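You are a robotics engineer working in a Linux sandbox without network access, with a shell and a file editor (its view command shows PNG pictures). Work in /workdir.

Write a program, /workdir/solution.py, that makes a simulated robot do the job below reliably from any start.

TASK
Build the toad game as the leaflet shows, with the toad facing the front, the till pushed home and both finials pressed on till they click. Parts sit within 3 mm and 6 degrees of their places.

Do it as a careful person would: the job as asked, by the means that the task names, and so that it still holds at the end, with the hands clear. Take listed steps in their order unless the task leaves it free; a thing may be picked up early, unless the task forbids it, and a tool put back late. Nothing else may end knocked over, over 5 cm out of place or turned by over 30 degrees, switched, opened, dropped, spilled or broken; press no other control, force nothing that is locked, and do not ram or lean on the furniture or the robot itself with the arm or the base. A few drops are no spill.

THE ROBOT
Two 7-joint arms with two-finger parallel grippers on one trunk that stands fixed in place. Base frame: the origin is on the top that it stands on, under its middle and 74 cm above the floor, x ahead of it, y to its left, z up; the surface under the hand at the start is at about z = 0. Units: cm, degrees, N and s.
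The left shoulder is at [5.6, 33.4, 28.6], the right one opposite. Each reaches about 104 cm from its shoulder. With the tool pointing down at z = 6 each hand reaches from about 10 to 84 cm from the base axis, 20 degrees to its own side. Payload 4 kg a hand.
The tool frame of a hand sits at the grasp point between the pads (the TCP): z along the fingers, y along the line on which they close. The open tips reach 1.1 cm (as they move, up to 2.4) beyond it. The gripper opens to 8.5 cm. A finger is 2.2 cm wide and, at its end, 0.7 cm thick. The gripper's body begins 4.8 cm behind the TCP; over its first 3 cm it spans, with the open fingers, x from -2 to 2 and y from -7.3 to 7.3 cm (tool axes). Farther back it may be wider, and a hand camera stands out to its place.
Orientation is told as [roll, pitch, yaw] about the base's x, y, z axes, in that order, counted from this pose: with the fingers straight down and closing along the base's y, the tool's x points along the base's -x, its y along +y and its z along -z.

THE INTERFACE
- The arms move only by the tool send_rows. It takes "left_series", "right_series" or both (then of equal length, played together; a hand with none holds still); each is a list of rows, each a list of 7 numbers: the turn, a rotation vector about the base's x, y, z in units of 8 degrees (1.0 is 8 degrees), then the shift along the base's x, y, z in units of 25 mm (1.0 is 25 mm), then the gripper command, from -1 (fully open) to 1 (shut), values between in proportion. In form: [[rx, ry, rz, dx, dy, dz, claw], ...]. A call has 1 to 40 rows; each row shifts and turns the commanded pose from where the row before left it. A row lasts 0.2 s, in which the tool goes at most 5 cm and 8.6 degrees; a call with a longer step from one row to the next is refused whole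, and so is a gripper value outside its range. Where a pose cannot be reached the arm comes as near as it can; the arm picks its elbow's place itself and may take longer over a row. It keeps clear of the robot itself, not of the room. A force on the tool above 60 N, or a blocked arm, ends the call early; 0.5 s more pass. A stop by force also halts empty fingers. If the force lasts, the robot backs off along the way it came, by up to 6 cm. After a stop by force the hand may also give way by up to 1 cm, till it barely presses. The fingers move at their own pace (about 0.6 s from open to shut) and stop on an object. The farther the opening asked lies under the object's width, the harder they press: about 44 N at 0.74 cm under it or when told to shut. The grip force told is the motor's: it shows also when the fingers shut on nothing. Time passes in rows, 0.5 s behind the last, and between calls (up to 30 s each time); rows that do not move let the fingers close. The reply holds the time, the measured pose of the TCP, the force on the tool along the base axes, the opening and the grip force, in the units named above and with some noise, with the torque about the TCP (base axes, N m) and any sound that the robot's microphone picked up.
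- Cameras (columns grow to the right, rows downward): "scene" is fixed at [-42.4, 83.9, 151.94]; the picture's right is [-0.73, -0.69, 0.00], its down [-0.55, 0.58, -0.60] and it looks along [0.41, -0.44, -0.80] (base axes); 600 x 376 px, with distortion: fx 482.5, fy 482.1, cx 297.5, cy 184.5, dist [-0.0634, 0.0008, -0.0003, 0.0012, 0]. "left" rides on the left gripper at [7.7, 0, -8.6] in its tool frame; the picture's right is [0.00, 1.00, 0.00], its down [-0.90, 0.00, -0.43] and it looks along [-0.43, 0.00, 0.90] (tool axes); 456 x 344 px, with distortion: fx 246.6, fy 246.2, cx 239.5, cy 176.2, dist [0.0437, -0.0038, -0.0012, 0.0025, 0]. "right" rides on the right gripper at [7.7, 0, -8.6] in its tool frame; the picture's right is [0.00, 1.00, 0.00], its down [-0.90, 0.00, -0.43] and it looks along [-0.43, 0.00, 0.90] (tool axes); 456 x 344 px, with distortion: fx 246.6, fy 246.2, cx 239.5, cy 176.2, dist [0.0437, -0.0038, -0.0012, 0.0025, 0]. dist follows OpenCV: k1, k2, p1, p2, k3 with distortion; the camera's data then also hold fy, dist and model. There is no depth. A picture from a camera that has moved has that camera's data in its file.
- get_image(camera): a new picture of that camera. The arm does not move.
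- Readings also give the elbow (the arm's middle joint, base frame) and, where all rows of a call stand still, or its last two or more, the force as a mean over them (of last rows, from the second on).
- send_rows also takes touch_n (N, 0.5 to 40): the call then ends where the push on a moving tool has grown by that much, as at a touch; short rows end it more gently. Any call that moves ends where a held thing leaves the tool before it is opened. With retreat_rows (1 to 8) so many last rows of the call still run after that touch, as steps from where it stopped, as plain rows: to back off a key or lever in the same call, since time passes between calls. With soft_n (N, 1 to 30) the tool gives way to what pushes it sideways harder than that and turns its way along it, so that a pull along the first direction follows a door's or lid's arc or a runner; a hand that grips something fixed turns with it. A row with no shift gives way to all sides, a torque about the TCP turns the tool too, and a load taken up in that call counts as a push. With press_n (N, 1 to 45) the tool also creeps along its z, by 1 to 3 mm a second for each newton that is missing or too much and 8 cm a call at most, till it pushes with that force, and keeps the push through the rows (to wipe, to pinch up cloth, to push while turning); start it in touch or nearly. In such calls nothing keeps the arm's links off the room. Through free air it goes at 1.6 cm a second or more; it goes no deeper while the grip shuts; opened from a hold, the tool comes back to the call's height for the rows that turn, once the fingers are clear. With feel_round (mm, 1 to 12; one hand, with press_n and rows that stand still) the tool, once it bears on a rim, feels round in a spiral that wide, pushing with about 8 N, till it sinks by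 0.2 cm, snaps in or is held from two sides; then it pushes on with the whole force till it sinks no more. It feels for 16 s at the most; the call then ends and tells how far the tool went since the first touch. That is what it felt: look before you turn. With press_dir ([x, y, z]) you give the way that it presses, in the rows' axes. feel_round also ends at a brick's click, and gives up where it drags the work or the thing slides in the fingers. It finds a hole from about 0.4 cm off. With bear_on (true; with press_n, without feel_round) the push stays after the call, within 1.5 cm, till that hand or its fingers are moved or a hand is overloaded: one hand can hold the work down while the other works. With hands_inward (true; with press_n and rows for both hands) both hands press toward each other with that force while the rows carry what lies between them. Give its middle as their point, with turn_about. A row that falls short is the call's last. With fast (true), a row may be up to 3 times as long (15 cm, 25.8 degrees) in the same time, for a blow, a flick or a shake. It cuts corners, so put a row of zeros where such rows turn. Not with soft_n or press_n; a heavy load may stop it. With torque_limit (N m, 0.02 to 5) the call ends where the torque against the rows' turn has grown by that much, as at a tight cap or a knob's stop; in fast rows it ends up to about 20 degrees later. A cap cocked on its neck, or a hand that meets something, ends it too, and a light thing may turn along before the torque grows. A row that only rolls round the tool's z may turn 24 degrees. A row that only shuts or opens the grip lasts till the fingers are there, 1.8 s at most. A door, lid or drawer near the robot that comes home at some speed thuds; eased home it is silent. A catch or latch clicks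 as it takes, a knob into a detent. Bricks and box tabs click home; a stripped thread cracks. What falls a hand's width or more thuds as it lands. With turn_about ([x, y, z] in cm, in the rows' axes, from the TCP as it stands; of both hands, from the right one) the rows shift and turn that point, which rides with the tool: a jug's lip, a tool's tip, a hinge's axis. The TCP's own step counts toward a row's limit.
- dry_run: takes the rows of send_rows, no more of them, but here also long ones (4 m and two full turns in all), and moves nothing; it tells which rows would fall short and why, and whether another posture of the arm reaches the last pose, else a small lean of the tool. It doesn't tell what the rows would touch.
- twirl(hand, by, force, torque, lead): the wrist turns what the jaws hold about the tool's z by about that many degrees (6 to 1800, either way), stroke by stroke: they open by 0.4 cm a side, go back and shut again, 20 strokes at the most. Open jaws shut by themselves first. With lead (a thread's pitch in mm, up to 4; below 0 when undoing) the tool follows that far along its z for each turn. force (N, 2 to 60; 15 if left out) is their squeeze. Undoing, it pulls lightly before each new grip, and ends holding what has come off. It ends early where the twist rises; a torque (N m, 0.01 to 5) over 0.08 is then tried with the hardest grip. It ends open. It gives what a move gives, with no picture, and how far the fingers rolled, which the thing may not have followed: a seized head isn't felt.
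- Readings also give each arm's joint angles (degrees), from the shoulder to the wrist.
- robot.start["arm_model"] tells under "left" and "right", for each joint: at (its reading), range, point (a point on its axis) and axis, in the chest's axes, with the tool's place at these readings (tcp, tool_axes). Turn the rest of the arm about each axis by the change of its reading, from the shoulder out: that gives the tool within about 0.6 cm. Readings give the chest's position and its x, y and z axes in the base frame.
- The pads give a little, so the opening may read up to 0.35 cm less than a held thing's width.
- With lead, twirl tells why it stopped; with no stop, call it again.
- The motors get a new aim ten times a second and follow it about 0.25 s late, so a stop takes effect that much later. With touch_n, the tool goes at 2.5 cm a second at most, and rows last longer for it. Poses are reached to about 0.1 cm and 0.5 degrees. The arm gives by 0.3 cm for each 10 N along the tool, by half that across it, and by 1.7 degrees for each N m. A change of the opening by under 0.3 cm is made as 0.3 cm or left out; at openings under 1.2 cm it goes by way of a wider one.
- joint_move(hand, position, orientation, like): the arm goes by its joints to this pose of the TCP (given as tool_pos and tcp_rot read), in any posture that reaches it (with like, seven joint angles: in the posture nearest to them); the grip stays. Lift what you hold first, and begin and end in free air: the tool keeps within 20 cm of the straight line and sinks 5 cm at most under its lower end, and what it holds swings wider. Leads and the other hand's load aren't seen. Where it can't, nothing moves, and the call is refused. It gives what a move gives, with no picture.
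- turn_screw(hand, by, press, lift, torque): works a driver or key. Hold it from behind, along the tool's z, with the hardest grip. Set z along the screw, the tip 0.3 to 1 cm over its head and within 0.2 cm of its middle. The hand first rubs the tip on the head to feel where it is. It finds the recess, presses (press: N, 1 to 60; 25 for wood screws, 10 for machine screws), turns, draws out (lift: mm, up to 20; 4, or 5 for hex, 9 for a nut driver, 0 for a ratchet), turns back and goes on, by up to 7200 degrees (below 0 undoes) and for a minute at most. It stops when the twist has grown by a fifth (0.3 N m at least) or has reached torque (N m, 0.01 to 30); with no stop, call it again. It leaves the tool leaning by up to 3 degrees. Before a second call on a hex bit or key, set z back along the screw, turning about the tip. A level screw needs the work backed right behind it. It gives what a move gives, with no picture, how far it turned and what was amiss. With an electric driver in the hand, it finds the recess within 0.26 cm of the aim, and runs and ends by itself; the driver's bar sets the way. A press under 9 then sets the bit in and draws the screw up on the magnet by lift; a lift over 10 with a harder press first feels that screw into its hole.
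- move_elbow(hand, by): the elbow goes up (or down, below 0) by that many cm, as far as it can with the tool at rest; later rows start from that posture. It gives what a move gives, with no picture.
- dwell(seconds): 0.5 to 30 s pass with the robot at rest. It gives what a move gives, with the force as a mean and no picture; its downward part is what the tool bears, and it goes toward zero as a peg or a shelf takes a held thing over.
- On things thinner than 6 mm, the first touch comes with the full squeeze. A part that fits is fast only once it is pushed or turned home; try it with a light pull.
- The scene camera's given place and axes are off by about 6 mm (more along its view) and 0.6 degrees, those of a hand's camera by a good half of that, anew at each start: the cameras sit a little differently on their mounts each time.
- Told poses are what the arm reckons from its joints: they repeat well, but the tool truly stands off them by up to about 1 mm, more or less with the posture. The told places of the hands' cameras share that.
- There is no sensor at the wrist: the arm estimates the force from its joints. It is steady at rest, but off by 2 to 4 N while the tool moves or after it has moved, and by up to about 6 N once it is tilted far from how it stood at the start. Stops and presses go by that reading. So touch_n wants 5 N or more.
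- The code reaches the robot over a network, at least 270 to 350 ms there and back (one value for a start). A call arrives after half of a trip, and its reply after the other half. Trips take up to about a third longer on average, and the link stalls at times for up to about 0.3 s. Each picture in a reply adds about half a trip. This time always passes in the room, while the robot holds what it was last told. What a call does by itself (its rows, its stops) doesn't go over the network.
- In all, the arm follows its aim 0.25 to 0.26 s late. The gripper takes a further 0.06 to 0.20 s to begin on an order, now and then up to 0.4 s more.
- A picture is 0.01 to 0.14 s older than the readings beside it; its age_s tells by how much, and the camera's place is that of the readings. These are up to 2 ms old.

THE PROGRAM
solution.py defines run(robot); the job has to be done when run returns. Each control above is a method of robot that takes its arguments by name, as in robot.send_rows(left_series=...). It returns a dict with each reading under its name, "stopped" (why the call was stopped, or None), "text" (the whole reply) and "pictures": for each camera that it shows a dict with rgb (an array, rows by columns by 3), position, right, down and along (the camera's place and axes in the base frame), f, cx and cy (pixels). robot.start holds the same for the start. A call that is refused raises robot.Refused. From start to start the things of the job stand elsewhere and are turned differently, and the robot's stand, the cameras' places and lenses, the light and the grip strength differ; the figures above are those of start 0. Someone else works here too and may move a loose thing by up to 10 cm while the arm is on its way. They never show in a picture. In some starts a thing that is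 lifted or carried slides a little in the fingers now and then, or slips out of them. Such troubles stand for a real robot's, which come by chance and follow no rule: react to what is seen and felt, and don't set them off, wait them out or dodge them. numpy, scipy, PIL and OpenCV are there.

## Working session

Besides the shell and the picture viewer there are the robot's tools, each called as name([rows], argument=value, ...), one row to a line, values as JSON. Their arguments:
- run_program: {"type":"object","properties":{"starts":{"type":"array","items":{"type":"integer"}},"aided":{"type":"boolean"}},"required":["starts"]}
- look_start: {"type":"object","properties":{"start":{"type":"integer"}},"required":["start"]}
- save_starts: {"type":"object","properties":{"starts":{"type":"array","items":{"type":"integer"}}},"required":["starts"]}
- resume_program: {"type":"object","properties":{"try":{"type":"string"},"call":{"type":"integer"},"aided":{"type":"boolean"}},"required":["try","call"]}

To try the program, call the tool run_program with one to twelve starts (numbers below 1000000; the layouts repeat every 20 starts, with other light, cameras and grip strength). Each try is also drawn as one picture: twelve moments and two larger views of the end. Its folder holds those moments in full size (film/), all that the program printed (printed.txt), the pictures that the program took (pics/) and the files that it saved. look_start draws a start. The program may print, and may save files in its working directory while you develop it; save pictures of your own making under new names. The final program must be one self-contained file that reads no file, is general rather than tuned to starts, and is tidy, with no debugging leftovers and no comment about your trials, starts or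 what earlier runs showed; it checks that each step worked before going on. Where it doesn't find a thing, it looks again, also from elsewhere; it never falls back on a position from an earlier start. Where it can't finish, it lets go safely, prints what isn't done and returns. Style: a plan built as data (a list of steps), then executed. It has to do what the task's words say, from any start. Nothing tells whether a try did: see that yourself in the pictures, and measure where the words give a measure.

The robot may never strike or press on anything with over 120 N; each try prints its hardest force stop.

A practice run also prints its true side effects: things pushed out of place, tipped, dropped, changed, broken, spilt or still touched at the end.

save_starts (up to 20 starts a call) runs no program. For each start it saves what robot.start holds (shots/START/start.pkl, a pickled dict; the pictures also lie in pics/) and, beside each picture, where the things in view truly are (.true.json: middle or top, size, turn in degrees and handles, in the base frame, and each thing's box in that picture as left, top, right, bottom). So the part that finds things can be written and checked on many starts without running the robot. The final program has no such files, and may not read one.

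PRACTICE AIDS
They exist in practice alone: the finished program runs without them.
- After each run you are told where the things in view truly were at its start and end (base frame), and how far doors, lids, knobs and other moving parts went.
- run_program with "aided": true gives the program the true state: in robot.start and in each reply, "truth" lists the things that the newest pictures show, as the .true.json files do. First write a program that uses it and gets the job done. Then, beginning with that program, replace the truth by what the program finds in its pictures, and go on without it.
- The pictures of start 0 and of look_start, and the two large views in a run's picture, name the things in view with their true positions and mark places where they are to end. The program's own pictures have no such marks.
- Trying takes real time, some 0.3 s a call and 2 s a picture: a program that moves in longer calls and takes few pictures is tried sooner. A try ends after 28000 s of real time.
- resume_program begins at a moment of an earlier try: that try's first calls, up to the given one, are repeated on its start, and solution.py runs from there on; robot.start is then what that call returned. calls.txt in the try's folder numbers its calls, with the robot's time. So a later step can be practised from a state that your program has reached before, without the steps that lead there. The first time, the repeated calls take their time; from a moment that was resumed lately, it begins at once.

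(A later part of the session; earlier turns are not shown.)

```bash
cd /workdir; sed -n 250,480p src/o_build.py
```

```text
        tool = seen @ target.grip.tool
        taker.set_fingers(target.opening)
        taker.feel(tool, 0.5, TOUCH + 3)
        if taker.at(tool, 0.4):
            taker.set_fingers(SHUT)
        if taker.fits(target.grip):
            self.release(giver, giver.gap + 1.6)
            taker.part, taker.grip = part, target.grip
        idle = giver if taker.part else taker
        idle.set_fingers(max(idle.opening, target.opening))
        clear = aside(idle, idle.sent)
        idle.go(idle.sent @ shift(0, 0, -8), 1.5)
        idle.go(clear)
        self.park(idle)
        if idle is taker:
            raise Askew(f"the {part.kind.name} couldn't be handed over")

    # Bringing parts into their seats

    def aim(self, arm, seat, offset):
        """The tool's pose that puts the part in its seat, but for an offset in the cabinet's frame."""
        return self.scene.cabinet @ shift(offset) @ seat @ arm.grip.tool

    def sight(self, arm, follow=True, glimpse=False):
        view = arm.look()
        self.track_cabinet(view, glimpse)
        if not arm.fits(arm.grip):
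            raise Askew(f"the {arm.part.kind.name} has shifted in the fingers")
        if follow and "red" in arm.part.kind.colours:
            self.track_part(arm, view)

    def short_by(self, arm, seat, back=Z):
        """How far each corner of the part in the hand still is from its seat, along a direction of the cabinet."""
        part = inv(self.scene.cabinet) @ arm.tool @ inv(arm.grip.tool)
        return (apply(part, arm.part.shape.corners) - apply(seat, arm.part.shape.corners)) @ back

    def set_in(self, arm, step, seat):
        """Lowers a small part into its socket or onto its pin. A touch on the rim tells how deep it then has to go."""
        gate = step.gates[0][2]
        self.transit(arm, self.aim(arm, seat, max(gate + 2, 18.5 - seat[2, 3]) * Z))
        for side in 1, -1, 1:
            self.sight(arm)
            beside = side * np.array(step.beside)
            arm.go(self.aim(arm, seat, beside + (gate + 1.6) * Z))
            arm.feel(self.aim(arm, seat, beside + (gate - 0.7) * Z))
            slid = self.short_by(arm, seat).mean() - gate
            if -0.4 < slid < 1.4:
                arm.grip = arm.grip._replace(tool=arm.grip.tool @ shift(slid * arm.tool[2, :3]))
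                arm.move(GAP * Z)
                self.sight(arm)
                arm.close_in(self.aim(arm, seat, (gate + GAP) * Z))
                arm.feel(self.aim(arm, seat, -0.4 * Z))
                if self.short_by(arm, seat).mean() > 0.28:
                    arm.press(10, feel_round=2)
                    arm.feel(shift(0, 0, -gate - 1) @ arm.sent)
                if self.short_by(arm, seat).mean() < 0.28:
                    return
            arm.move(2.5 * Z, 1)
        raise Askew(f"the {step.name} won't go in")

    def slide_down(self, arm, step, seat):
        """Threads a wall's ends into their grooves and slides it down to the deck."""
        leaning = seat @ turn(Y, 1 - len(step.gates))       # a side wall's top keeps off the tall groove's bottom
        self.transit(arm, self.aim(arm, leaning, step.gates[0] + 3.5 * Z))
        self.sight(arm)
        for gate in step.gates:
            if not any(self.thread(arm, leaning, gate, width) for width in (0.12, 0.18, 0.18, 0.25)):
                raise Askew(f"the {step.name} won't enter its grooves")
        for _ in range(4):
            arm.feel(self.aim(arm, seat, -0.8 * Z), 0.5, TOUCH + 2)
            left = self.short_by(arm, seat).mean()
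            if left < 2.2:
                return
            arm.glide(self.aim(arm, seat, (left + 0.5) * Z), 0.4, touch_n=2 * TOUCH)
            self.sight(arm)
        raise Askew(f"the {step.name} sticks in its grooves")

    def thread(self, arm, seat, gate, width):
        """Wriggles a wall's foot down into the mouths of its grooves; backs out if it won't enter."""
        arm.feel(self.aim(arm, seat, gate + 1.1 * Z), 0.5)
        self.sight(arm)
        arm.go(self.aim(arm, seat, gate + 0.4 * Z))
        angles, heights = np.linspace(0, 10 * np.pi, 40), np.linspace(0.3, -0.8, 40)
        wriggles = [shift(width * np.sin(angle), width * np.cos(angle), 0) @ turn(Z, 3.5 * width * np.sin(1.4 * angle))
                    for angle in angles]
        arm.play([self.aim(arm, seat @ wriggle, gate + height * Z) for wriggle, height in zip(wriggles, heights)],
                 touch_n=TOUCH + 3)
        arm.feel(self.aim(arm, seat, gate - 1.6 * Z))
        self.sight(arm, follow=gate[2] > 5)     # lower down, the posts hide the wall's end
        depth = gate[2] - self.short_by(arm, seat)
        if depth.min() < 0.8:
            arm.move((depth.max() + 1.1) * Z, 0.7)
        return depth.min() >= 0.8

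    def slide_in(self, arm, step, seat):
        """Lines the till up before its opening and slides it nearly home."""
        for rise in 0, 0, -0.25, 0.25:
            gate = step.gates[0] + rise * Z
            self.transit(arm, self.aim(arm, seat, gate - GAP * Y + 14 * Z))
            self.sight(arm)
            arm.go(self.aim(arm, seat, gate - GAP * Y + 2 * Z))
            self.track_part(arm, arm.look())
            try:
                if self.enter(arm, seat, gate):
                    arm.feel(self.aim(arm, seat, (0, -AJAR, 0.1)), 0.4, TOUCH + 5)
                    self.track_cabinet(arm.look(), glimpse=True)
                    if self.short_by(arm, seat, -Y).mean() < 2.5:
                        return
            finally:
                if arm.part and self.short_by(arm, seat, -Y).mean() >= 2.5:
                    arm.glide(self.aim(arm, seat, gate - GAP * Y), 0.5)
        raise Askew("the till won't go in")

    def enter(self, arm, seat, gate):
        """Leads one corner of the till into the opening, lays it against the side and swings the other in."""
        cocked = seat @ about((5, 6, 0), turn(Z, 4))
        for pose, offset, guarded in ((cocked, (-0.3, -GAP, 0), True), (cocked, (-0.3, 0.45, 0), True),
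                                      (cocked, (0.17, 0.45, 0), False), (seat, (0.15, 0.45, 0), True),
                                      (seat, (0.03, 1.6, 0), True)):
            goal = self.aim(arm, pose, gate + offset)
            arm.feel(goal, 0.25) if guarded else arm.glide(goal, 0.15)
            if not arm.at(goal, 0.3, 1.5):
                return False
        self.sight(arm, glimpse=True)
        return self.short_by(arm, seat, -Y).mean() < -gate[1] - 1

    def bring_fingertips(self, poses, lift):
        """Takes the handier arm's shut fingers to above the easiest of some poses; gives that arm and pose."""
        obstacles = self.scene.bodies()
        arm, pose = min(itertools.product(self.arms, poses), key=lambda pair: (
            pair[0].strain(pair[1]) + 2 * pair[0].parked + apart(pair[0].tool, pair[1])[1] / 90
            - 20 * room([shift(0, 0, 0.3) @ pair[1]], SHUT, obstacles, 0.2)))
        self.give_turn(arm)
        arm.opening = SHUT
        self.transit(arm, shift(0, 0, lift) @ pose)
        return arm, pose

    def press(self, step, forces):
        """Presses a part down at each of its tops. It counts as loose if it then stands too high or too low."""
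        part = self.scene.fitted[step.name]
        if any(abs(self.press_top(part, top, forces)) > slack for top, slack in part.kind.tops):
            self.scene.unseat(step.name)
            self.doubted.add(step.name)
            raise Setback("it doesn't sit at the height of its seat")

    def press_top(self, part, top, forces):
        """Presses with the shut fingers, harder till the part clicks. A touch then tells how high it still stands."""
        tips = shift(apply(part.pose, top) + fingertip(SHUT) * Z)
        arm, pose = self.bring_fingertips([tips @ turn(Z, yaw) @ DOWN for yaw in range(0, 360, 30)], 5)
        pressing = grounded(gripper_shapes(SHUT)[0], pose, [part])
        arm.set_fingers(SHUT)

        def height():
            arm.feel(shift(0, 0, -1) @ pressing)
            return (arm.tool - pressing)[2, 3]

        found = height()
        for force in forces if found > -0.6 else []:
            heard = arm.press(force, 6)
            found = height()
            if "snap" in heard or "click" in heard:
                break
        arm.glide(shift(0, 0, 1.5) @ arm.sent, 1)
        arm.go(raised(arm.sent, OVER_GAME))
        return found

    def push_home(self, step):
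        """Pushes on the till's knob with the shut fingers, a little past where it is home."""
        till = self.scene.fitted[step.name].pose
        inward = till[:3, 1]
        arm, start = self.bring_fingertips([till @ shift(0, -6.3, 0.8 + fingertip(SHUT)) @ turn(Z, yaw) @ DOWN
                                            for yaw in (-90, 90)], 10)
        arm.go(start, 0.5, touch_n=TOUCH + 3)
        arm.glide(shift(2.9 * inward) @ start, 0.25, touch_n=30)
        arm.move(-1.5 * inward, 0.8)
        arm.go(raised(arm.sent, OVER_GAME))

    # Making room

    def drag(self, planner):
        """Slides a wall that can't be gripped where it lies to where it can."""
        drag, planner.part.lost = planner.dragging(), True
        if not drag:
            raise Setback("the part can't be reached")
        arm, start = drag.arm, drag.way[0]
        self.give_turn(arm)
        arm.opening = SPREAD
        self.transit(arm, shift(0, 0, 8) @ start)
        arm.feel(shift(0, 0, -1) @ start, 0.5)
        touch = shift(0, 0, (arm.tool - start)[2, 3])
        planner.part.pose = drag.landing
        arm.play([touch @ tool for tool in [start] * 3 + drag.way], press_n=8)
        arm.move(8 * Z, 1.5)

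    def make_room(self, till, step):
        """Pushes the cabinet back a little, if something stands in the till's way."""
        scene = self.scene
        for distance in np.arange(1, 4.6, 0.5):
            planner = self.planner(till, step, scene.cabinet @ shift(0, distance, 0))
            if clearance([Body(CABINET, planner.cabinet)], planner.around, 1) > 0.3 and planner.can_seat():
                break
        else:
            raise Setback("there is no room at the seat")
        pushers = [(arm, scene.cabinet @ shift(0, -10.1, 4.7 + fingertip(OPEN)) @ turn(Z, yaw) @ DOWN)
                   for arm in self.arms for yaw in (-90, 90)]
        arm, tool = min(pushers, key=lambda pusher: pusher[0].strain(pusher[1]) + pusher[0].parked
                        - 10 * room([shift(-0.8 * scene.cabinet[:3, 1]) @ pusher[1]], OPEN, planner.around))
        inward = scene.cabinet[:3, 1]
        self.give_turn(arm)
        arm.opening = OPEN
        self.transit(arm, shift(10 * Z - 0.8 * inward) @ tool)
        self.track_cabinet(arm.look())
        arm.go(shift(-0.8 * inward) @ tool, 0.5, touch_n=TOUCH + 3)
        arm.glide(shift((distance + 0.2) * inward) @ tool, 0.3, touch_n=25)
        arm.move(-0.8 * inward)
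        arm.move(10 * Z)
        scene.furnishing["cabinet"].lost = True


def run(robot):
    builder = Builder(robot, PLAN)
    try:
        builder.build()
        outcome = "The toad game is built."
    except Exception as trouble:    # whatever it is, the hands still have to let go and get clear
        undone = [step.name for step in builder.undone()] or ["the last look"]
        outcome = f"Giving up: {trouble}. Not done: {', '.join(undone)}."
    builder.withdraw()
    print(outcome)
```

```bash
cd /workdir; cat src/a_base.py src/b_shape.py src/c_models.py
```

```text
"""Builds the toad game (sapo) with a two-armed robot.

Lengths are in cm, angles in degrees, forces in N; poses are 4 x 4 matrices.
"""
import heapq
import itertools
from collections import Counter, namedtuple
from contextlib import contextmanager, suppress
from dataclasses import dataclass, replace
from functools import cached_property, lru_cache, partial

import cv2
import numpy as np
from scipy.spatial import ConvexHull
from scipy.spatial.transform import Rotation

# ---------------------------------------------------------------------------
# Poses
# ---------------------------------------------------------------------------

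X, Y, Z = np.eye(3)
DOWN = np.diag([-1.0, 1.0, -1.0, 1.0])      # the tool with its fingers straight down
inv = np.linalg.inv


def length(v):
    return np.linalg.norm(v, axis=-1)


def unit(v):
    v = np.asarray(v, float)
    return v / np.maximum(length(v), 1e-12)[..., None]


def shift(*offset):
    pose = np.eye(4)
    pose[:3, 3] = np.ravel(offset)
    return pose


def turn(axis, angle=1.0):
    pose = np.eye(4)
    pose[:3, :3] = cv2.Rodrigues(np.radians(np.asarray(axis, float) * angle))[0]
    return pose


def about(point, motion):
    """The motion, carried out about a point instead of the origin."""
    return shift(point) @ motion @ shift(-np.asarray(point))


def apply(pose, points):
    return np.asarray(points, float) @ pose[:3, :3].T + pose[:3, 3]


def rotvec(pose):
    return Rotation.from_matrix(pose[:3, :3]).as_rotvec(degrees=True)


def apart(a, b):
    """Distance and angle between two poses."""
    return length(a[:3, 3] - b[:3, 3]), length(rotvec(inv(a) @ b))


def within(a, b, distance, angle):
    return bool(np.all(np.less(apart(a, b), (distance, angle))))


def blend(a, b, share):
    pose = turn(rotvec(b @ inv(a)), share) @ a
    pose[:3, 3] = a[:3, 3] + share * (b[:3, 3] - a[:3, 3])
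    return pose


def align(a, b):
    """The least turn that takes direction a to direction b."""
    axis = np.cross(unit(a), unit(b))
    if length(axis) < 1e-8:
        return np.eye(4) if np.dot(a, b) > 0 else turn(unit(np.cross(a, [0.3, 0.5, 0.8])), 180)
    return turn(unit(axis), np.degrees(np.arctan2(length(axis), unit(a) @ unit(b))))


def heading(direction):
    return np.degrees(np.arctan2(direction[1], direction[0]))


def slope(direction):
    """Angle between a direction and the vertical."""
    return np.degrees(np.arccos(np.clip(unit(direction)[2], -1, 1)))


SAME, HALF_TURN = np.eye(4), turn(Z, 180)


# ---------------------------------------------------------------------------
# Shapes
# ---------------------------------------------------------------------------

def box(xs, ys, zs):
    return np.array(list(itertools.product(xs, ys, zs)), float)


def slab(profile, half):
    """A profile of (x, z) points, drawn out along y."""
    return np.array([(x, y, z) for x, z in profile for y in (-half, half)])


def lathe(profile, sides=16):
    """A profile of (radius, z) points, swept round z."""
    angles = np.linspace(0, 2 * np.pi, sides, endpoint=False)
    grow = 1 + (1 - np.cos(np.pi / sides)) * 2 / 3
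    return np.array([(r * grow * np.cos(a), r * grow * np.sin(a), z) for r, z in profile for a in angles])


def ball(middle, radii, sides=14):
    angles = np.linspace(0, np.pi, sides // 2, endpoint=False) + np.pi / sides
    grow = 1 + (1 - np.cos(np.pi / sides)) * 2 / 3
    return lathe(grow * np.c_[np.sin(angles), np.cos(angles)], sides) * radii + middle


def rod(start, end, radius, sides=10):
    axis = np.subtract(end, start)
    return apply(shift(start) @ align(Z, axis), lathe([(radius, 0), (radius, length(axis))], sides))


def both_sides(*solids):
    return [solid * (side, 1, 1) for solid in solids for side in (-1, 1)]


Body = namedtuple("Body", "shape pose")
Patch = namedtuple("Patch", "colour points normal")
Edges = namedtuple("Edges", "points tangents first second colours")


def mark(colour, outline):
    """A flat patch on a face, its outline counter-clockwise as seen from outside."""
    outline = np.array(outline, float)
    return Patch(colour, outline, unit(np.cross(outline[1] - outline[0], outline[2] - outline[1])))


class Shape:
    """A rigid thing: convex solids, listed by colour, and marks on them. Dark marks are holes."""

    def __init__(self, spacing, marks=(), **solids):
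        self.spacing, self.marks = spacing, list(marks)
        self.hulls = [ConvexHull(solid) for group in solids.values() for solid in group]
        self.colours = np.array([colour for colour, group in solids.items() for _ in group])
        self.solids = [Patch(colour, hull.points[hull.vertices], None)
                       for colour, hull in zip(self.colours, self.hulls)]
        planes = [np.unique(hull.equations.round(5), axis=0) for hull in self.hulls]
        self.planes = np.vstack(planes)
        self.starts = np.cumsum([0] + [len(p) for p in planes[:-1]])
        self.corners = np.vstack([solid.points for solid in self.solids])
        self.low, self.high = self.corners.min(0), self.corners.max(0)
        self.middle = (self.low + self.high) / 2
        self.radius = length(self.corners - self.middle).max()

    def distance(self, points):
        """A lower bound of each point's distance, below zero inside."""
        heights = points @ self.planes[:, :3].T + self.planes[:, 3]
        return np.maximum.reduceat(heights, self.starts, axis=1).min(1)

    def entry(self, eye, targets):
        """At which share of the way from the eye to each target the ray enters, and the colour that it meets."""
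        shares = np.full((len(targets), len(self.solids)), np.inf)
        near = length(np.cross(unit(targets - eye), self.middle - eye)) < self.radius
        if near.any():
            rates = ((targets[near] - eye) @ self.planes[:, :3].T + 1e-12).astype(np.float32)
            cuts = -(self.planes[:, :3] @ eye + self.planes[:, 3]).astype(np.float32) / rates
            enter = np.maximum.reduceat(np.where(rates < 0, cuts, -np.inf), self.starts, axis=1)
            leave = np.minimum.reduceat(np.where(rates > 0, cuts, np.inf), self.starts, axis=1)
            shares[near] = np.where((enter < leave) & (enter > 0), enter, np.inf)
        return shares.min(1), self.colours[shares.argmin(1)]

    def along(self, start, end, first, second, colour):
        count = max(1, round(length(end - start) / self.spacing), min(4, round(length(end - start) / 0.2)))
        return [(start + share * (end - start), unit(end - start), first, second, colour)
                for share in (np.arange(count) + 0.5) / count]

    @cached_property
    def edges(self):
        """Points along the open edges, each with its two faces' normals."""
        rims, rows = [], []
        for hole in self.marks:
            if hole.colour == "dark":
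                for start, end in zip(hole.points, np.roll(hole.points, -1, 0)):
                    rims += self.along(start, end, hole.normal, np.cross(hole.normal, unit(end - start)), "rim")
        for hull, solid in zip(self.hulls, self.solids):
            normals = hull.equations[:, :3]
            for face, neighbours in enumerate(hull.neighbors):
                for corner, other in enumerate(neighbours):
                    if other > face and normals[face] @ normals[other] < 0.99999:
                        start, end = hull.points[np.delete(hull.simplices[face], corner)]
                        rows += self.along(start, end, normals[face], normals[other], solid.colour)
        edges = Edges(*map(np.array, zip(*rims, *rows)))
        ways = edges.first + edges.second, edges.first - edges.second, edges.second - edges.first
        keep = np.all([self.distance(edges.points + 0.02 * unit(way)) > -0.001 for way in ways], axis=0)
        keep[:len(rims)] = True
        return Edges(*(column[keep] for column in edges))

    @cached_property
    def skin(self):
        """Points spread over the surface."""
        points = [self.corners]
        for hull in self.hulls:
            for triangle in hull.points[hull.simplices]:
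                steps = int(np.ceil(length(triangle - np.roll(triangle, 1, 0)).max() / self.spacing))
                i, j = np.triu_indices(steps + 1)
                points.append(np.c_[i, j - i, steps - j] @ triangle / steps)
        points = np.vstack(points)
        points = points[np.unique(np.round(points / self.spacing), axis=0, return_index=True)[1]]
        return points[self.distance(points) > -0.05]


def clearance(movers, obstacles, enough):
    """How far some bodies stay from others; it isn't worked out beyond what is enough."""
    least = enough
    for shape, pose in movers:
        middle = apply(pose, shape.middle)
        for other, place in obstacles:
            if length(apply(place, other.middle) - middle) < shape.radius + other.radius + enough:
                points = apply(inv(place) @ pose, shape.skin)
                points = points[np.all((points > other.low - enough) & (points < other.high + enough), axis=1)]
                least = min(least, other.distance(points).min()) if len(points) else least
    return least


def lowest(shape, pose):
    return apply(pose, shape.corners)[:, 2].min()


def crown(shape, pose):
    """A high point of a body, near its middle."""
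    points = apply(pose, shape.skin)
    return points[np.argmax(points[:, 2] - 0.3 * length((points - apply(pose, shape.middle))[:, :2]))]


def patches(bodies):
    """The bodies' solids and marks in their places, in the order in which they cover each other from above."""
    placed = []
    for shape, pose in bodies:
        solids = [solid._replace(points=apply(pose, solid.points)) for solid in shape.solids]
        placed += sorted(solids, key=lambda solid: solid.points[:, 2].max())
        placed += [Patch(colour, apply(pose, points), pose[:3, :3] @ normal) for colour, points, normal in shape.marks]
    return placed


# ---------------------------------------------------------------------------
# The kit. Each thing's x runs to the right and its y to the back of the game.
# ---------------------------------------------------------------------------

DECK, POST_TOP = 7.0, 15.0
HOLES = [(x, y) for x in (-6, 6) for y in (4.6, 0.2, -4.2)] + [(0, -4.6)]
HOLE_RADIUS = 1.1
RECESSES = [(0, 2.6, 1.88, 1.88)] + [(x, -4.2, 0.38, 0.78) for x in (-7.8, -4.2, 4.2, 7.8)]


def cabinet_shape():
    circle = lathe([(HOLE_RADIUS, DECK)], 20)
    square = np.array([(-1, -1, 0), (1, -1, 0), (1, 1, 0), (-1, 1, 0)])
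    holes = ([mark("dark", circle + (x, y, 0)) for x, y in HOLES]
             + [mark("dark", square * (w, d, 0) + (x, y, DECK)) for x, y, w, d in RECESSES])
    low, tall = (DECK, 10.0), (DECK, POST_TOP)
    posts = both_sides(
        box((8.8, 11), (-9, -7.48), low), box((8.8, 9.42), (-7.48, -6.8), low),
        box((10.38, 11), (-7.48, -6.8), low), box((9.48, 11), (7.48, 9), tall),
        box((8.8, 9.48), (8.38, 9), tall), box((8.8, 9.42), (6.8, 7.42), tall),
        box((10.38, 11), (6.8, 7.48), tall))
    fittings = both_sides(box((1.8, 2.2), (-5.4, -3.8), (DECK, 8.6)), box((1.8, 2.2), (-5.4, -4.95), (8.6, 9.6)),
                          box((1.8, 2.2), (-4.25, -3.8), (8.6, 9.6)), rod((9.9, 7.9, POST_TOP), (9.9, 7.9, 15.8), 0.3))
    return Shape(0.4, holes, cream=[box((-11, 11), (-9, 9), (6.2, DECK))], brass=fittings,
                 green=posts + [box((-11, 11), (-9, 9), (0, 6.2))])


CABINET = cabinet_shape()


def fingertip(gap):
    """How far the fingertips reach beyond the grasp point at this opening."""
    return np.sqrt(5.75 ** 2 - (gap / 2 - 0.57) ** 2) - 3.3


@lru_cache(None)
def gripper_shapes(gap):
    """The fingers and the rest of the hand, in the tool frame."""
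    inner, tip = gap / 2, fingertip(gap)

    def link(start, end, width):
        ring = lathe([(0.65, 0)], 8)[:, :2]
        return apply(turn(Z, 90), slab(np.vstack([ring + start, ring + end]), width))

    knuckle, heel = (inner + 0.75, tip - 4.4), (inner + 2.35, tip - 4.9)
    crank = (np.interp(gap, (0, 2.5, 8.5), (5.3, 5.75, 6.25)), np.interp(gap, (0, 2.5, 8.5), (-6.0, -6.7, -8.4)))
    finger = [box((-1.1, 1.1), (inner, inner + 0.7), (tip - 3.75, tip)),
              box((-0.8, 0.8), (inner + 0.6, inner + 1.3), (tip - 4.4, tip - 0.7))]
    links = [link(knuckle, (1.32, -7.6), 1.95), link(knuckle, heel, 1.4), link(heel, crank, 1.4),
             link(crank, (3.1, -8.3), 1.0)]
    rest = [apply(turn(Z, 90), slab([(-2, -4.7), (2, -4.7), (4.1, -8), (-4.1, -8), (3.7, -10), (-3.7, -10)], 1.6)),
            lathe([(3.8, -9.8), (3.8, -22)], 12), lathe([(4.7, -22), (4.7, -35)], 12),
            box((-5.6, -3.3), (-1.8, 1.8), (-11.7, -8.1)), box((3.5, 8.1), (-4.8, 4.8), (-16.5, -13.6)),
            slab([(6.4, -9.0), (8.8, -8.0), (9.8, -10.3), (7.4, -11.3), (3.5, -12.3), (3.5, -11.3)], 1.8)]

    def pair(solids):
        return [solid * (1, side, 1) for solid in solids for side in (-1, 1)]

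    return Shape(0.35, black=pair(finger)), Shape(0.9, black=pair(links) + rest)


# The light flanks of the open fingers' pads, which face the hand's camera.
PADS = Shape(0.2, pad=[box((1.099, 1.1), (4.468 * side, 4.962 * side), (-2.575, 0.84)) for side in (-1, 1)])
```

```bash
cd /workdir; cat src/c2_parts.py src/l_arm.py
```

```text
def toad_shape():
    head = apply(shift(0, -0.7, 4.6) @ turn(X, -25), ball((0, 0, 0), (1.3, 1.3, 0.5)))
    return Shape(0.2, brass=[box((-1.8, 1.8), (-1.8, 1.8), (0, 1.4)), ball((0, 0.55, 2.7), (1.5, 1.5, 1.25)),
                             ball((0, -0.95, 3.35), (1.4, 1.35, 0.33)), head,
                             *both_sides(ball((0.82, -0.1, 5.05), 0.32), ball((1.35, 0.8, 2), (0.45, 1, 0.58)),
                                         rod((1.3, -1.3, 1.4), (1.1, -0.8, 3), 0.28, 6))],
                 grey=[ball((0, -0.6, 3.9), (1.1, 1.1, 0.5))])


def mill_shape():
    blade = box((-1.68, 1.68), (-1.45, 1.45), (-0.1, 0.1))
    return Shape(0.2, brass=[rod((-2.7, 0, 0), (2.7, 0, 0), 0.23), apply(turn(X, 45), blade),
                             apply(turn(X, -45), blade)])


def bridge_shape():
    spokes = [np.array([np.cos(a), np.sin(a)]) for a in np.radians(np.arange(0, 181, 30))]
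    arch = [slab([radius * spoke + (0, 1.7) for spoke in pair for radius in (1.5, 2.1)], 0.7)
            for pair in zip(spokes, spokes[1:])]
    return Shape(0.2, brass=both_sides(box((1.5, 2.1), (-0.7, 0.7), (0, 1.7))) + arch)


def finial_shape():
    return Shape(0.2, brass=[lathe([(1.2, 0), (1.2, 1.1)], 24), lathe([(0.55, 1.1), (0.55, 1.8)], 12),
                             ball((0, 0, 2.35), 0.9, 20)])


def till_shape():
    frame = [box((-5, 5), (0, 6), (0, 0.3)), box((-5, 5), (5.6, 6), (0.3, 2.3)), box((-5, 5), (0, 0.4), (0.3, 2.3)),
             *both_sides(box((4.6, 5), (0.4, 5.6), (0.3, 2.3)), box((1.5, 1.85), (0.4, 5.6), (0.3, 2.3)))]
    plate = [box((-5.6, 5.6), (-0.6, 0), zs) for zs in ((0, 2.29), (2.29, 3))]
    front = mark("red", [(-5.6, -0.6, 0), (5.6, -0.6, 0), (5.6, -0.6, 3), (-5.6, -0.6, 3)])
    return Shape(0.3, [front], wood=frame, red=plate, brass=[box((-0.8, 0.8), (-2.6, -0.6), (0.9, 2.1))])


def back_wall_shape():
    top = [(x, 8.3 - 0.65 * (x / 9.4) ** 2) for x in np.linspace(-9.4, 9.4, 9)]
    return Shape(0.4, red=[slab(top + [(9.4, 0), (-9.4, 0)], 0.4)])


def side_wall_shape():
    return Shape(0.4, red=[slab([(-7.4, 0), (7.4, 0), (7.4, 7.6), (5, 7.6), (-7.4, 2.85)], 0.4)])


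TOAD, MILL, BRIDGE, FINIAL, TILL = toad_shape(), mill_shape(), bridge_shape(), finial_shape(), till_shape()
WALLS = BACK_WALL, SIDE_WALL = back_wall_shape(), side_wall_shape()
BOARD = Shape(0.6, tray=[box((-10, 10), (-11.5, 11.5), (0, 0.8)), box((-10, 10), (10.85, 11.5), (0.8, 2)),
                         *[rod((x, 8.5, 0.8), (x, 8.5, 1.5), 0.25, 6) for x in (2.5, 7)]])
RACK = Shape(0.6, tray=[box((-11, 11), (-8.5, 8.5), (0, 0.8)),
                        *both_sides(*[box((3.2, 5.8), (y + 0.45 * side, y + 0.9 * side), (0.8, 2.2))
                                      for y in (-5.5, 0, 5.5) for side in (-1, 1)])])
LEAFLET = Shape(1.5, paper=[apply(turn(Z, 90), slab([(-9.65, 0), (9.65, 26.5), (9.65, 0)], 21))])
STAND = Shape(1.5, black=[lathe([(4.5, 0), (4.5, 8)]), box((-9, 5), (-2.6, 2.6), (6, 9)),
                          rod((0, 0, 8), (-5, 0, 60), 2.5),
                          *[lathe([(5.6, 0), (5.6, 35)]) + (6, y, 0) for y in (-33, 33)]])


def resting(shape, rotation):
    """The pose in which a shape, so turned, stands on z = 0 with its middle over the origin."""
    middle = apply(rotation, shape.middle)
    return shift(-middle[0], -middle[1], -apply(rotation, shape.corners)[:, 2].min()) @ rotation


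# A rough grip serves to set a part down or to hand it over, never to bring it into its seat.
Grip = namedtuple("Grip", "tool width effort rough")


def grips(pinch, across, width, bite, leans=(0,), rolls=(0, 180), effort=0.0, rough=False):
    """Tool poses in a part's frame. The pads close on the pinch point; their tips pass it by the bite."""
    tools = [shift(pinch) @ turn(across, lean) @ align(Y, across) @ DOWN @ turn(Z, roll)
             for lean in leans for roll in rolls]
    return [Grip(tool @ shift(0, 0, bite - fingertip(width)), width, effort, rough) for tool in tools]


def rough_grips(pinch, across, width, bite, leans, effort=1.0):
    return grips(pinch, across, width, bite, leans, effort=effort, rough=True)


def wall_grips(shape, x, z):
    """Grips by the faces: off the middle, so that the hand's camera sees the nearer end; and rough ones all round."""
    found = grips((x, 0, z), Y, 0.8, 1.2, rolls=[180]) + grips((x, 0, z + 0.8), Y, 0.8, 1.2, rolls=[180], effort=1)
    for lean in range(0, 360, 45):
        outside = shape.middle + 20 * turn(Y, lean)[:3, 2]
        depth = 20 * shape.entry(outside, shape.middle[None])[0][0] + 1.2
        found += rough_grips(outside - depth * turn(Y, lean)[:3, 2], Y, 0.8, 0.8, [lean], 2)
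    return found


STEEP = [lean for lean in range(-165, 181, 15) if abs(lean) > 15]
TOAD_GRIPS = [
    *grips((0, 0, 1.4), X, 3.6, 0.62, (0, -15, 15)),
    *rough_grips((0, 0, 1.4), X, 3.6, 0.4, STEEP),
    *rough_grips((1.2, 0, 1.3), Y, 3.6, 0.45, (45, 90, 135)),
    *rough_grips((-1.2, 0, 1.3), Y, 3.6, 0.45, (-45, -90, -135))]
MILL_GRIPS = [
    *grips((0, 0, 0), X, 5.4, 0.85),
    *grips((0, 0, 0), X, 5.4, 0.6, (0, -15, 15), effort=0.5),
    *grips((0, 0, 0), Y, 2.2, 0.3, effort=2),
    *rough_grips((0, 0, 0), X, 5.4, 0.4, (30, 45, 60)),
    *rough_grips((0.6, 0, 0.4), Y, 2.2, 0.3, (45, 90))]
BRIDGE_GRIPS = [
    *grips((0, 0, 3.4), Y, 1.4, 1.2, (0, -15, 15)),
    *grips((0, 0, 3.4), Y, 1.4, 0.3, effort=1.5),
    *grips((0, 0, 1.3), X, 4.2, 0.4, (0, -15, 15), effort=2),
    *rough_grips((0, 0.45, 1.1), X, 4.2, 0.25, (-38, -45, -52, -135)),
    *rough_grips((0, 0, 1.1), X, 4.2, 0.5, (-90, 180)),
    *rough_grips((1.8, 0, 1.9), Y, 1.4, 0.6, (45, 90, 135)),
    *rough_grips((0, 0, 1.9), Z, 3.8, 0.5, [180], effort=2)]
BACK_WALL_GRIPS = [
    *wall_grips(BACK_WALL, 3.8, 4),
    *rough_grips((8.3, 0, 3.96), Z, 7.92, 0.3, (0, 180))]
SIDE_WALL_GRIPS = [
    *wall_grips(SIDE_WALL, 1.6, 4),
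    *rough_grips((-6.3, 0, 1.84), Z, 3.68, 0.3, (0, 180)),
    *rough_grips((6.2, 0, 3.8), Z, 7.6, 0.3, (0, 180))]
FINIAL_GRIPS = [
    *grips((0, 0, 0.65), X, 2.4, 0.45),
    *rough_grips((0, 0, 0.8), X, 2.4, 0.4, (-58, -65)),
    *rough_grips((0, 0, 0.8), X, 2.4, 0.4, (-30, -73, -100, -140), effort=3),
    *rough_grips((0, 0, 1.63), Z, 3.25, 0.3, [180], effort=3),
    *rough_grips((0, 1, 0.55), Z, 1.1, 0.2, [180], effort=3)]
TILL_GRIPS = [
    *grips((0, -2.3, 1.5), X, 1.6, 0.65, (0, -8, 12), rolls=[0]),
    *rough_grips((0, 3, 2), X, 3.7, 0.5, range(-30, 31, 15)),
    *rough_grips((0, -1.9, 1.5), X, 1.6, 0.4, (0, 45, 90, 135, 180), effort=2),
    *rough_grips((0, -1.9, 1.5), Z, 1.2, 0.4, (-45, 0, 45), effort=2),
    *rough_grips((3.4, 2.7, 1.3), Y, 6.6, 0.3, (0, 45, 90, 180), effort=3),
    *rough_grips((-3.4, 2.7, 1.3), Y, 6.6, 0.3, (0, -45, -90, 180), effort=3)]


@dataclass(eq=False)
class Kind:
    name: str
    shape: Shape
    colours: list                       # the colours by which it is found
    rests: tuple = ((SAME, 360),)       # the ways it can lie, upright first, each with its range of headings
    grips: tuple = ()
    twins: tuple = (SAME,)              # the turns that leave it the same
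    count: int = 1
    steady: float = 0                   # the tilt from which it rocks back upright
    tops: tuple = ()                    # where it is pressed down, each with how far its height there may be off


TRAYS, FACING_READER = ("board", "rack"), turn(Z, -95)
FURNISHING = {kind.name: kind for kind in [
    Kind("cabinet", CABINET, ["cream", "dark", "green"]), Kind("board", BOARD, ["tray"], [(SAME, 180)]),
    Kind("rack", RACK, ["tray"], [(SAME, 180)]), Kind("leaflet", LEAFLET, ["paper"], [(FACING_READER, 20)])]}
KINDS = {kind.name: kind for kind in [
    Kind("toad", TOAD, ["brass"], [(turn(*tilt), 360) for tilt in ((X, 0), (X, -85), (X, 80), (Y, 96), (Y, -96))],
         TOAD_GRIPS, steady=10),
    Kind("mill", MILL, ["brass"], [(SAME, 180)], MILL_GRIPS,
         twins=[turn(X, angle) @ half for angle in range(0, 360, 90) for half in (SAME, HALF_TURN)]),
    Kind("bridge", BRIDGE, ["brass"], [(SAME, 180), (turn(X, 90), 360)], BRIDGE_GRIPS, [SAME, HALF_TURN], count=2),
    Kind("back wall", BACK_WALL, ["red"], [(SAME, 180), (turn(X, 90), 360)], BACK_WALL_GRIPS, [SAME, HALF_TURN],
         tops=[((0, 0, 8.3), 0.3)]),
    Kind("side wall", SIDE_WALL, ["red"], [(turn(X, tilt), 360) for tilt in (0, 90, -90)], SIDE_WALL_GRIPS, count=2,
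         tops=[((5, 0, 7.6), 0.3), ((-2, 0, 4.92), 0.6)]),
    Kind("finial", FINIAL, ["brass"], [(SAME, 1), (turn(X, 101), 360)], FINIAL_GRIPS,
         twins=[turn(Z, angle) for angle in range(0, 360, 30)], count=2, steady=20, tops=[((0, 0, 3.25), 0.3)]),
    Kind("till", TILL, ["red", "brass"], [(turn(X, tilt), 360) for tilt in (0, -90, 173.5)], TILL_GRIPS)]}


# ---------------------------------------------------------------------------
# The plan, in the leaflet's order
# ---------------------------------------------------------------------------

# seat:   the part's place in the cabinet's frame
# insert: how the hand brings it there
# finish: what is left to do once the hand has let go
# gates:  where, counted from the seat, it enters a socket, a groove or an opening
# beside: a shift that sets a small part on the rim instead, to feel how deep it lies in the fingers
Step = namedtuple("Step", "name kind seat insert finish gates beside", defaults=[None])
SOCKET, PIN, SIDE_GROOVES = [(0, 0, 0.6)], [(0, 0, 0.8)], [(0, -0.25, 8), (0, 0, 3)]
LENGTHWISE = turn(Z, 90)
PLAN = [
    Step("toad", KINDS["toad"], shift(0, 2.6, 6.4), "set in", "check facing", SOCKET, (0.6, 0.6, 0)),
    Step("mill", KINDS["mill"], shift(0, -4.6, 8.8), "set in", None, [(0, 0, 1.03)], (0, 0.58, 0)),
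    Step("left bridge", KINDS["bridge"], shift(-6, -4.2, 6.4), "set in", None, SOCKET, (0, 0.6, 0)),
    Step("right bridge", KINDS["bridge"], shift(6, -4.2, 6.4), "set in", None, SOCKET, (0, 0.6, 0)),
    Step("back wall", KINDS["back wall"], shift(0, 7.9, DECK), "slide down", "press down", [(0, 0, 8)]),
    Step("left wall", KINDS["side wall"], shift(-9.9, 0, DECK) @ LENGTHWISE, "slide down", "press down", SIDE_GROOVES),
    Step("right wall", KINDS["side wall"], shift(9.9, 0, DECK) @ LENGTHWISE, "slide down", "press down", SIDE_GROOVES),
    Step("left finial", KINDS["finial"], shift(-9.9, 7.9, POST_TOP), "set in", "click on", PIN, (0, 0.6, 0)),
    Step("right finial", KINDS["finial"], shift(9.9, 7.9, POST_TOP), "set in", "click on", PIN, (0, 0.6, 0)),
    Step("till", KINDS["till"], shift(0, -9, 1.5), "slide in", "push home", [(0, -6, 0.2)])]
# ---------------------------------------------------------------------------
# One arm
# ---------------------------------------------------------------------------

OPEN, SHUT = 8.5, 0.0
EMPTY = 0.25    # the opening under which the fingers hold nothing
TOUCH = 7       # the force that counts as a touch


class Setback(Exception):
    """Something didn't go as planned."""


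def raised(pose, height):
    """The pose, lifted to at least this height."""
    return shift(0, 0, max(0, height - pose[2, 3])) @ pose


def between(start, goal, pace):
    """Poses that lead from one pose to another in steps of a row."""
    distance, angle = apart(start, goal)
    count = int(np.ceil(max(distance / pace, angle / 7.5, 1)))
    return [blend(start, goal, share) for share in np.arange(1, count + 1) / count]


class Arm:
    """Moves a hand and keeps its latest readings.

    `tool` is the measured pose and `sent` the pose that the arm has been told to hold.
    A part in the hand is `part`, held by `grip`.
    """

    def __init__(self, robot, side):
        self.robot, self.side = robot, side
        self.outward = 1 if side == "left" else -1
        self.opening, self.parked = OPEN, False
        self.part = self.grip = self.other = None
        self.offset = np.zeros(3)
        self.read(robot.start)
        chest = shift(robot.start["chest position"])
        chest[:3, :3] = np.array(robot.start["chest axes"]).T
        self.chain = Chain(robot.start["arm_model"][side], chest)
        self.camera = Camera(robot.start["pictures"][side], self.tool)

    def read(self, reply, sent=None):
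        self.tool = shift(reply[f"{self.side}_tool_pos"] + self.offset)
        self.tool[:3, :3] = Rotation.from_euler("xyz", reply[f"{self.side}_tcp_rot"], degrees=True).as_matrix()
        self.sent = self.tool = self.tool @ DOWN
        self.angles, self.elbow = np.array(reply[f"{self.side}_joint angles"]), np.array(reply[f"{self.side}_elbow"])
        self.gap, self.force = reply[f"{self.side}_finger_gap"], np.array(reply[f"{self.side}_ft_force"])
        self.stopped, self.clock = reply["stopped"], reply["clock"]
        self.heard = " ".join(line for line in reply["text"].splitlines() if line.startswith("heard"))
        if sent is not None and not self.stopped and self.at(sent, 0.25, 0.7):
            self.sent = shift((self.tool - sent)[:3, 3] / 2) @ sent
        if self.part:
            self.part.pose = self.tool @ inv(self.grip.tool)
            if self.gap < EMPTY:
                name, self.part.lost, self.part = self.part.kind.name, True, None
                raise Setback(f"the {name} slipped out of the fingers")

    def look(self):
        return View(self.robot.get_image(camera=self.side)["pictures"][self.side], self.camera, self.gap, self.tool)

    def reconcile(self, views):
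        """The tool's readings are off by a fixed shift. Views with the hand turned tell it from the camera's mount."""
        rows = np.vstack([np.c_[view.reading[:3, :3], X, Y] for view in views])
        answer = np.linalg.lstsq(rows, np.ravel([(view.told - view.reading)[:3, 3] for view in views]), rcond=None)[0]
        turns = Rotation.from_matrix([view.reading[:3, :3].T @ view.told[:3, :3] for view in views])
        self.camera.mount = shift(answer[:3]) @ turn(turns.mean().as_rotvec(degrees=True))
        offset = np.r_[answer[3:], 0]
        self.offset, self.tool, self.sent = self.offset + offset, shift(offset) @ self.tool, shift(offset) @ self.sent
        for view in views:
            view.develop()

    def at(self, pose, distance=0.5, angle=1.0):
        return within(self.tool, pose, distance, angle)

    def fits(self, grip):
        """Whether the fingers stand as they do on a part that is so gripped."""
        return abs(self.gap - grip.width + 0.05) < (0.45 if grip.rough else 0.22)

    def play(self, poses, **options):
        """Sends the hand through poses that lie a row apart. False if it was stopped or fell short."""
        for first in range(0, len(poses), 40):
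            chunk = poses[first:first + 40]
            rows = [[*(rotvec(b @ inv(a)) / 8).tolist(), *((b - a)[:3, 3] / 2.5).tolist(), 1 - 2 * self.opening / OPEN]
                    for a, b in zip([self.sent] + chunk, chunk)]
            self.read(self.robot.send_rows(**{f"{self.side}_series": rows}, **options), chunk[-1])
            if self.stopped or not self.at(chunk[-1], 2, 3):
                return False
        return True

    def glide(self, goal, pace=3.5, **options):
        return self.play(between(self.sent, goal, pace), **options)

    def go(self, goal, pace=3.5, **options):
        """Goes straight to a pose in free air."""
        if self.glide(goal, pace, **options) and not self.at(goal, 0.25) and length(self.force) < TOUCH + 2:
            self.glide(goal, pace, **options)
        if self.stopped or not self.at(goal):
            raise Setback(f"the {self.side} hand didn't get where it was sent")

    def move(self, offset, pace=3.5):
        self.go(shift(offset) @ self.sent, pace)

    def feel(self, goal, pace=0.4, touch=TOUCH):
        """Goes toward a pose till the hand meets something; a touch that gives way again doesn't count."""
        for _ in range(4):
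            before = self.tool
            if self.glide(goal, pace, touch_n=touch) or self.at(before, 0.08):
                break

    def press(self, force, rows=3, **options):
        """Pushes along the tool, then lets the push off."""
        self.play([self.sent] * rows, press_n=force, **options)
        heard = self.heard
        self.glide(self.sent @ shift(0, 0, -0.03 * force - 0.3), 1)
        return heard

    def close_in(self, goal):
        """Goes to a pose nearby as exactly as the arm can. It skips very small steps, hence the detours."""
        self.go(goal, 1.5)
        for _ in range(3):
            error = goal - self.tool
            if length(error[:2, 3]) > 0.06 or abs(error[2, 3]) > 0.1 or abs(rotvec(inv(goal) @ self.tool)[2]) > 0.15:
                self.play([shift(0, 0, 0.2) @ goal @ turn(Z, 0.7), goal])

    def set_fingers(self, opening):
        self.opening = min(opening, OPEN)
        self.play([self.sent])

    def swing(self, goal):
        """Poses that lead straight to the goal, rolling the way that ends in an easy posture; and that posture."""
        postures = self.chain.postures(goal)
        if not postures:
            raise Setback(f"a place is out of the {self.side} arm's reach")
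        posture = min(postures, key=lambda angles: self.chain.strain(angles) + abs(angles[6] - self.angles[6]) / 300)
        unrolled = align(self.sent[:3, 2], goal[:3, 2]) @ self.sent
        unrolled[:3, 3] = goal[:3, 3]
        wanted = posture[6] - self.chain.follow(unrolled, self.angles)[0][6]
        roll = rotvec(inv(unrolled) @ goal)[2]
        roll += 360 * np.round((wanted * self.chain.axes[6] @ self.chain.tool[:3, 2] - roll) / 360)
        distance, angle = apart(self.sent, unrolled)
        shares = np.linspace(0, 1, 2 + int(max(distance / (3.5 if self.part else 4.3), np.hypot(angle, roll) / 7.4)))
        return [blend(self.sent, unrolled, share) @ turn(Z, roll * share) for share in shares], posture

    def strain(self, tool):
        """How awkward a pose is for this arm."""
        postures = self.chain.postures(tool)
        return self.chain.strain(postures[0]) + max(0, -self.outward * tool[1, 3]) / 25 if postures else np.inf

    def cramped(self, posture):
        return self.chain.strain(self.angles) > self.chain.strain(posture) + 1.2

    def twisted(self):
        """Whether the shoulder is wound so far from rest that rows would soon meet a joint's limit."""
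        return abs(self.angles[2] - Chain.REST[2]) > 95 or abs(self.angles[0]) > 135

    def rearrange(self, goal, posture):
        """Goes by the joints, to take up an easy posture."""
        orientation = Rotation.from_matrix((goal @ DOWN)[:3, :3]).as_euler("xyz", degrees=True)
        self.read(self.robot.joint_move(hand=self.side, position=goal[:3, 3].tolist(),
                                        orientation=orientation.tolist(), like=posture.tolist()))
```

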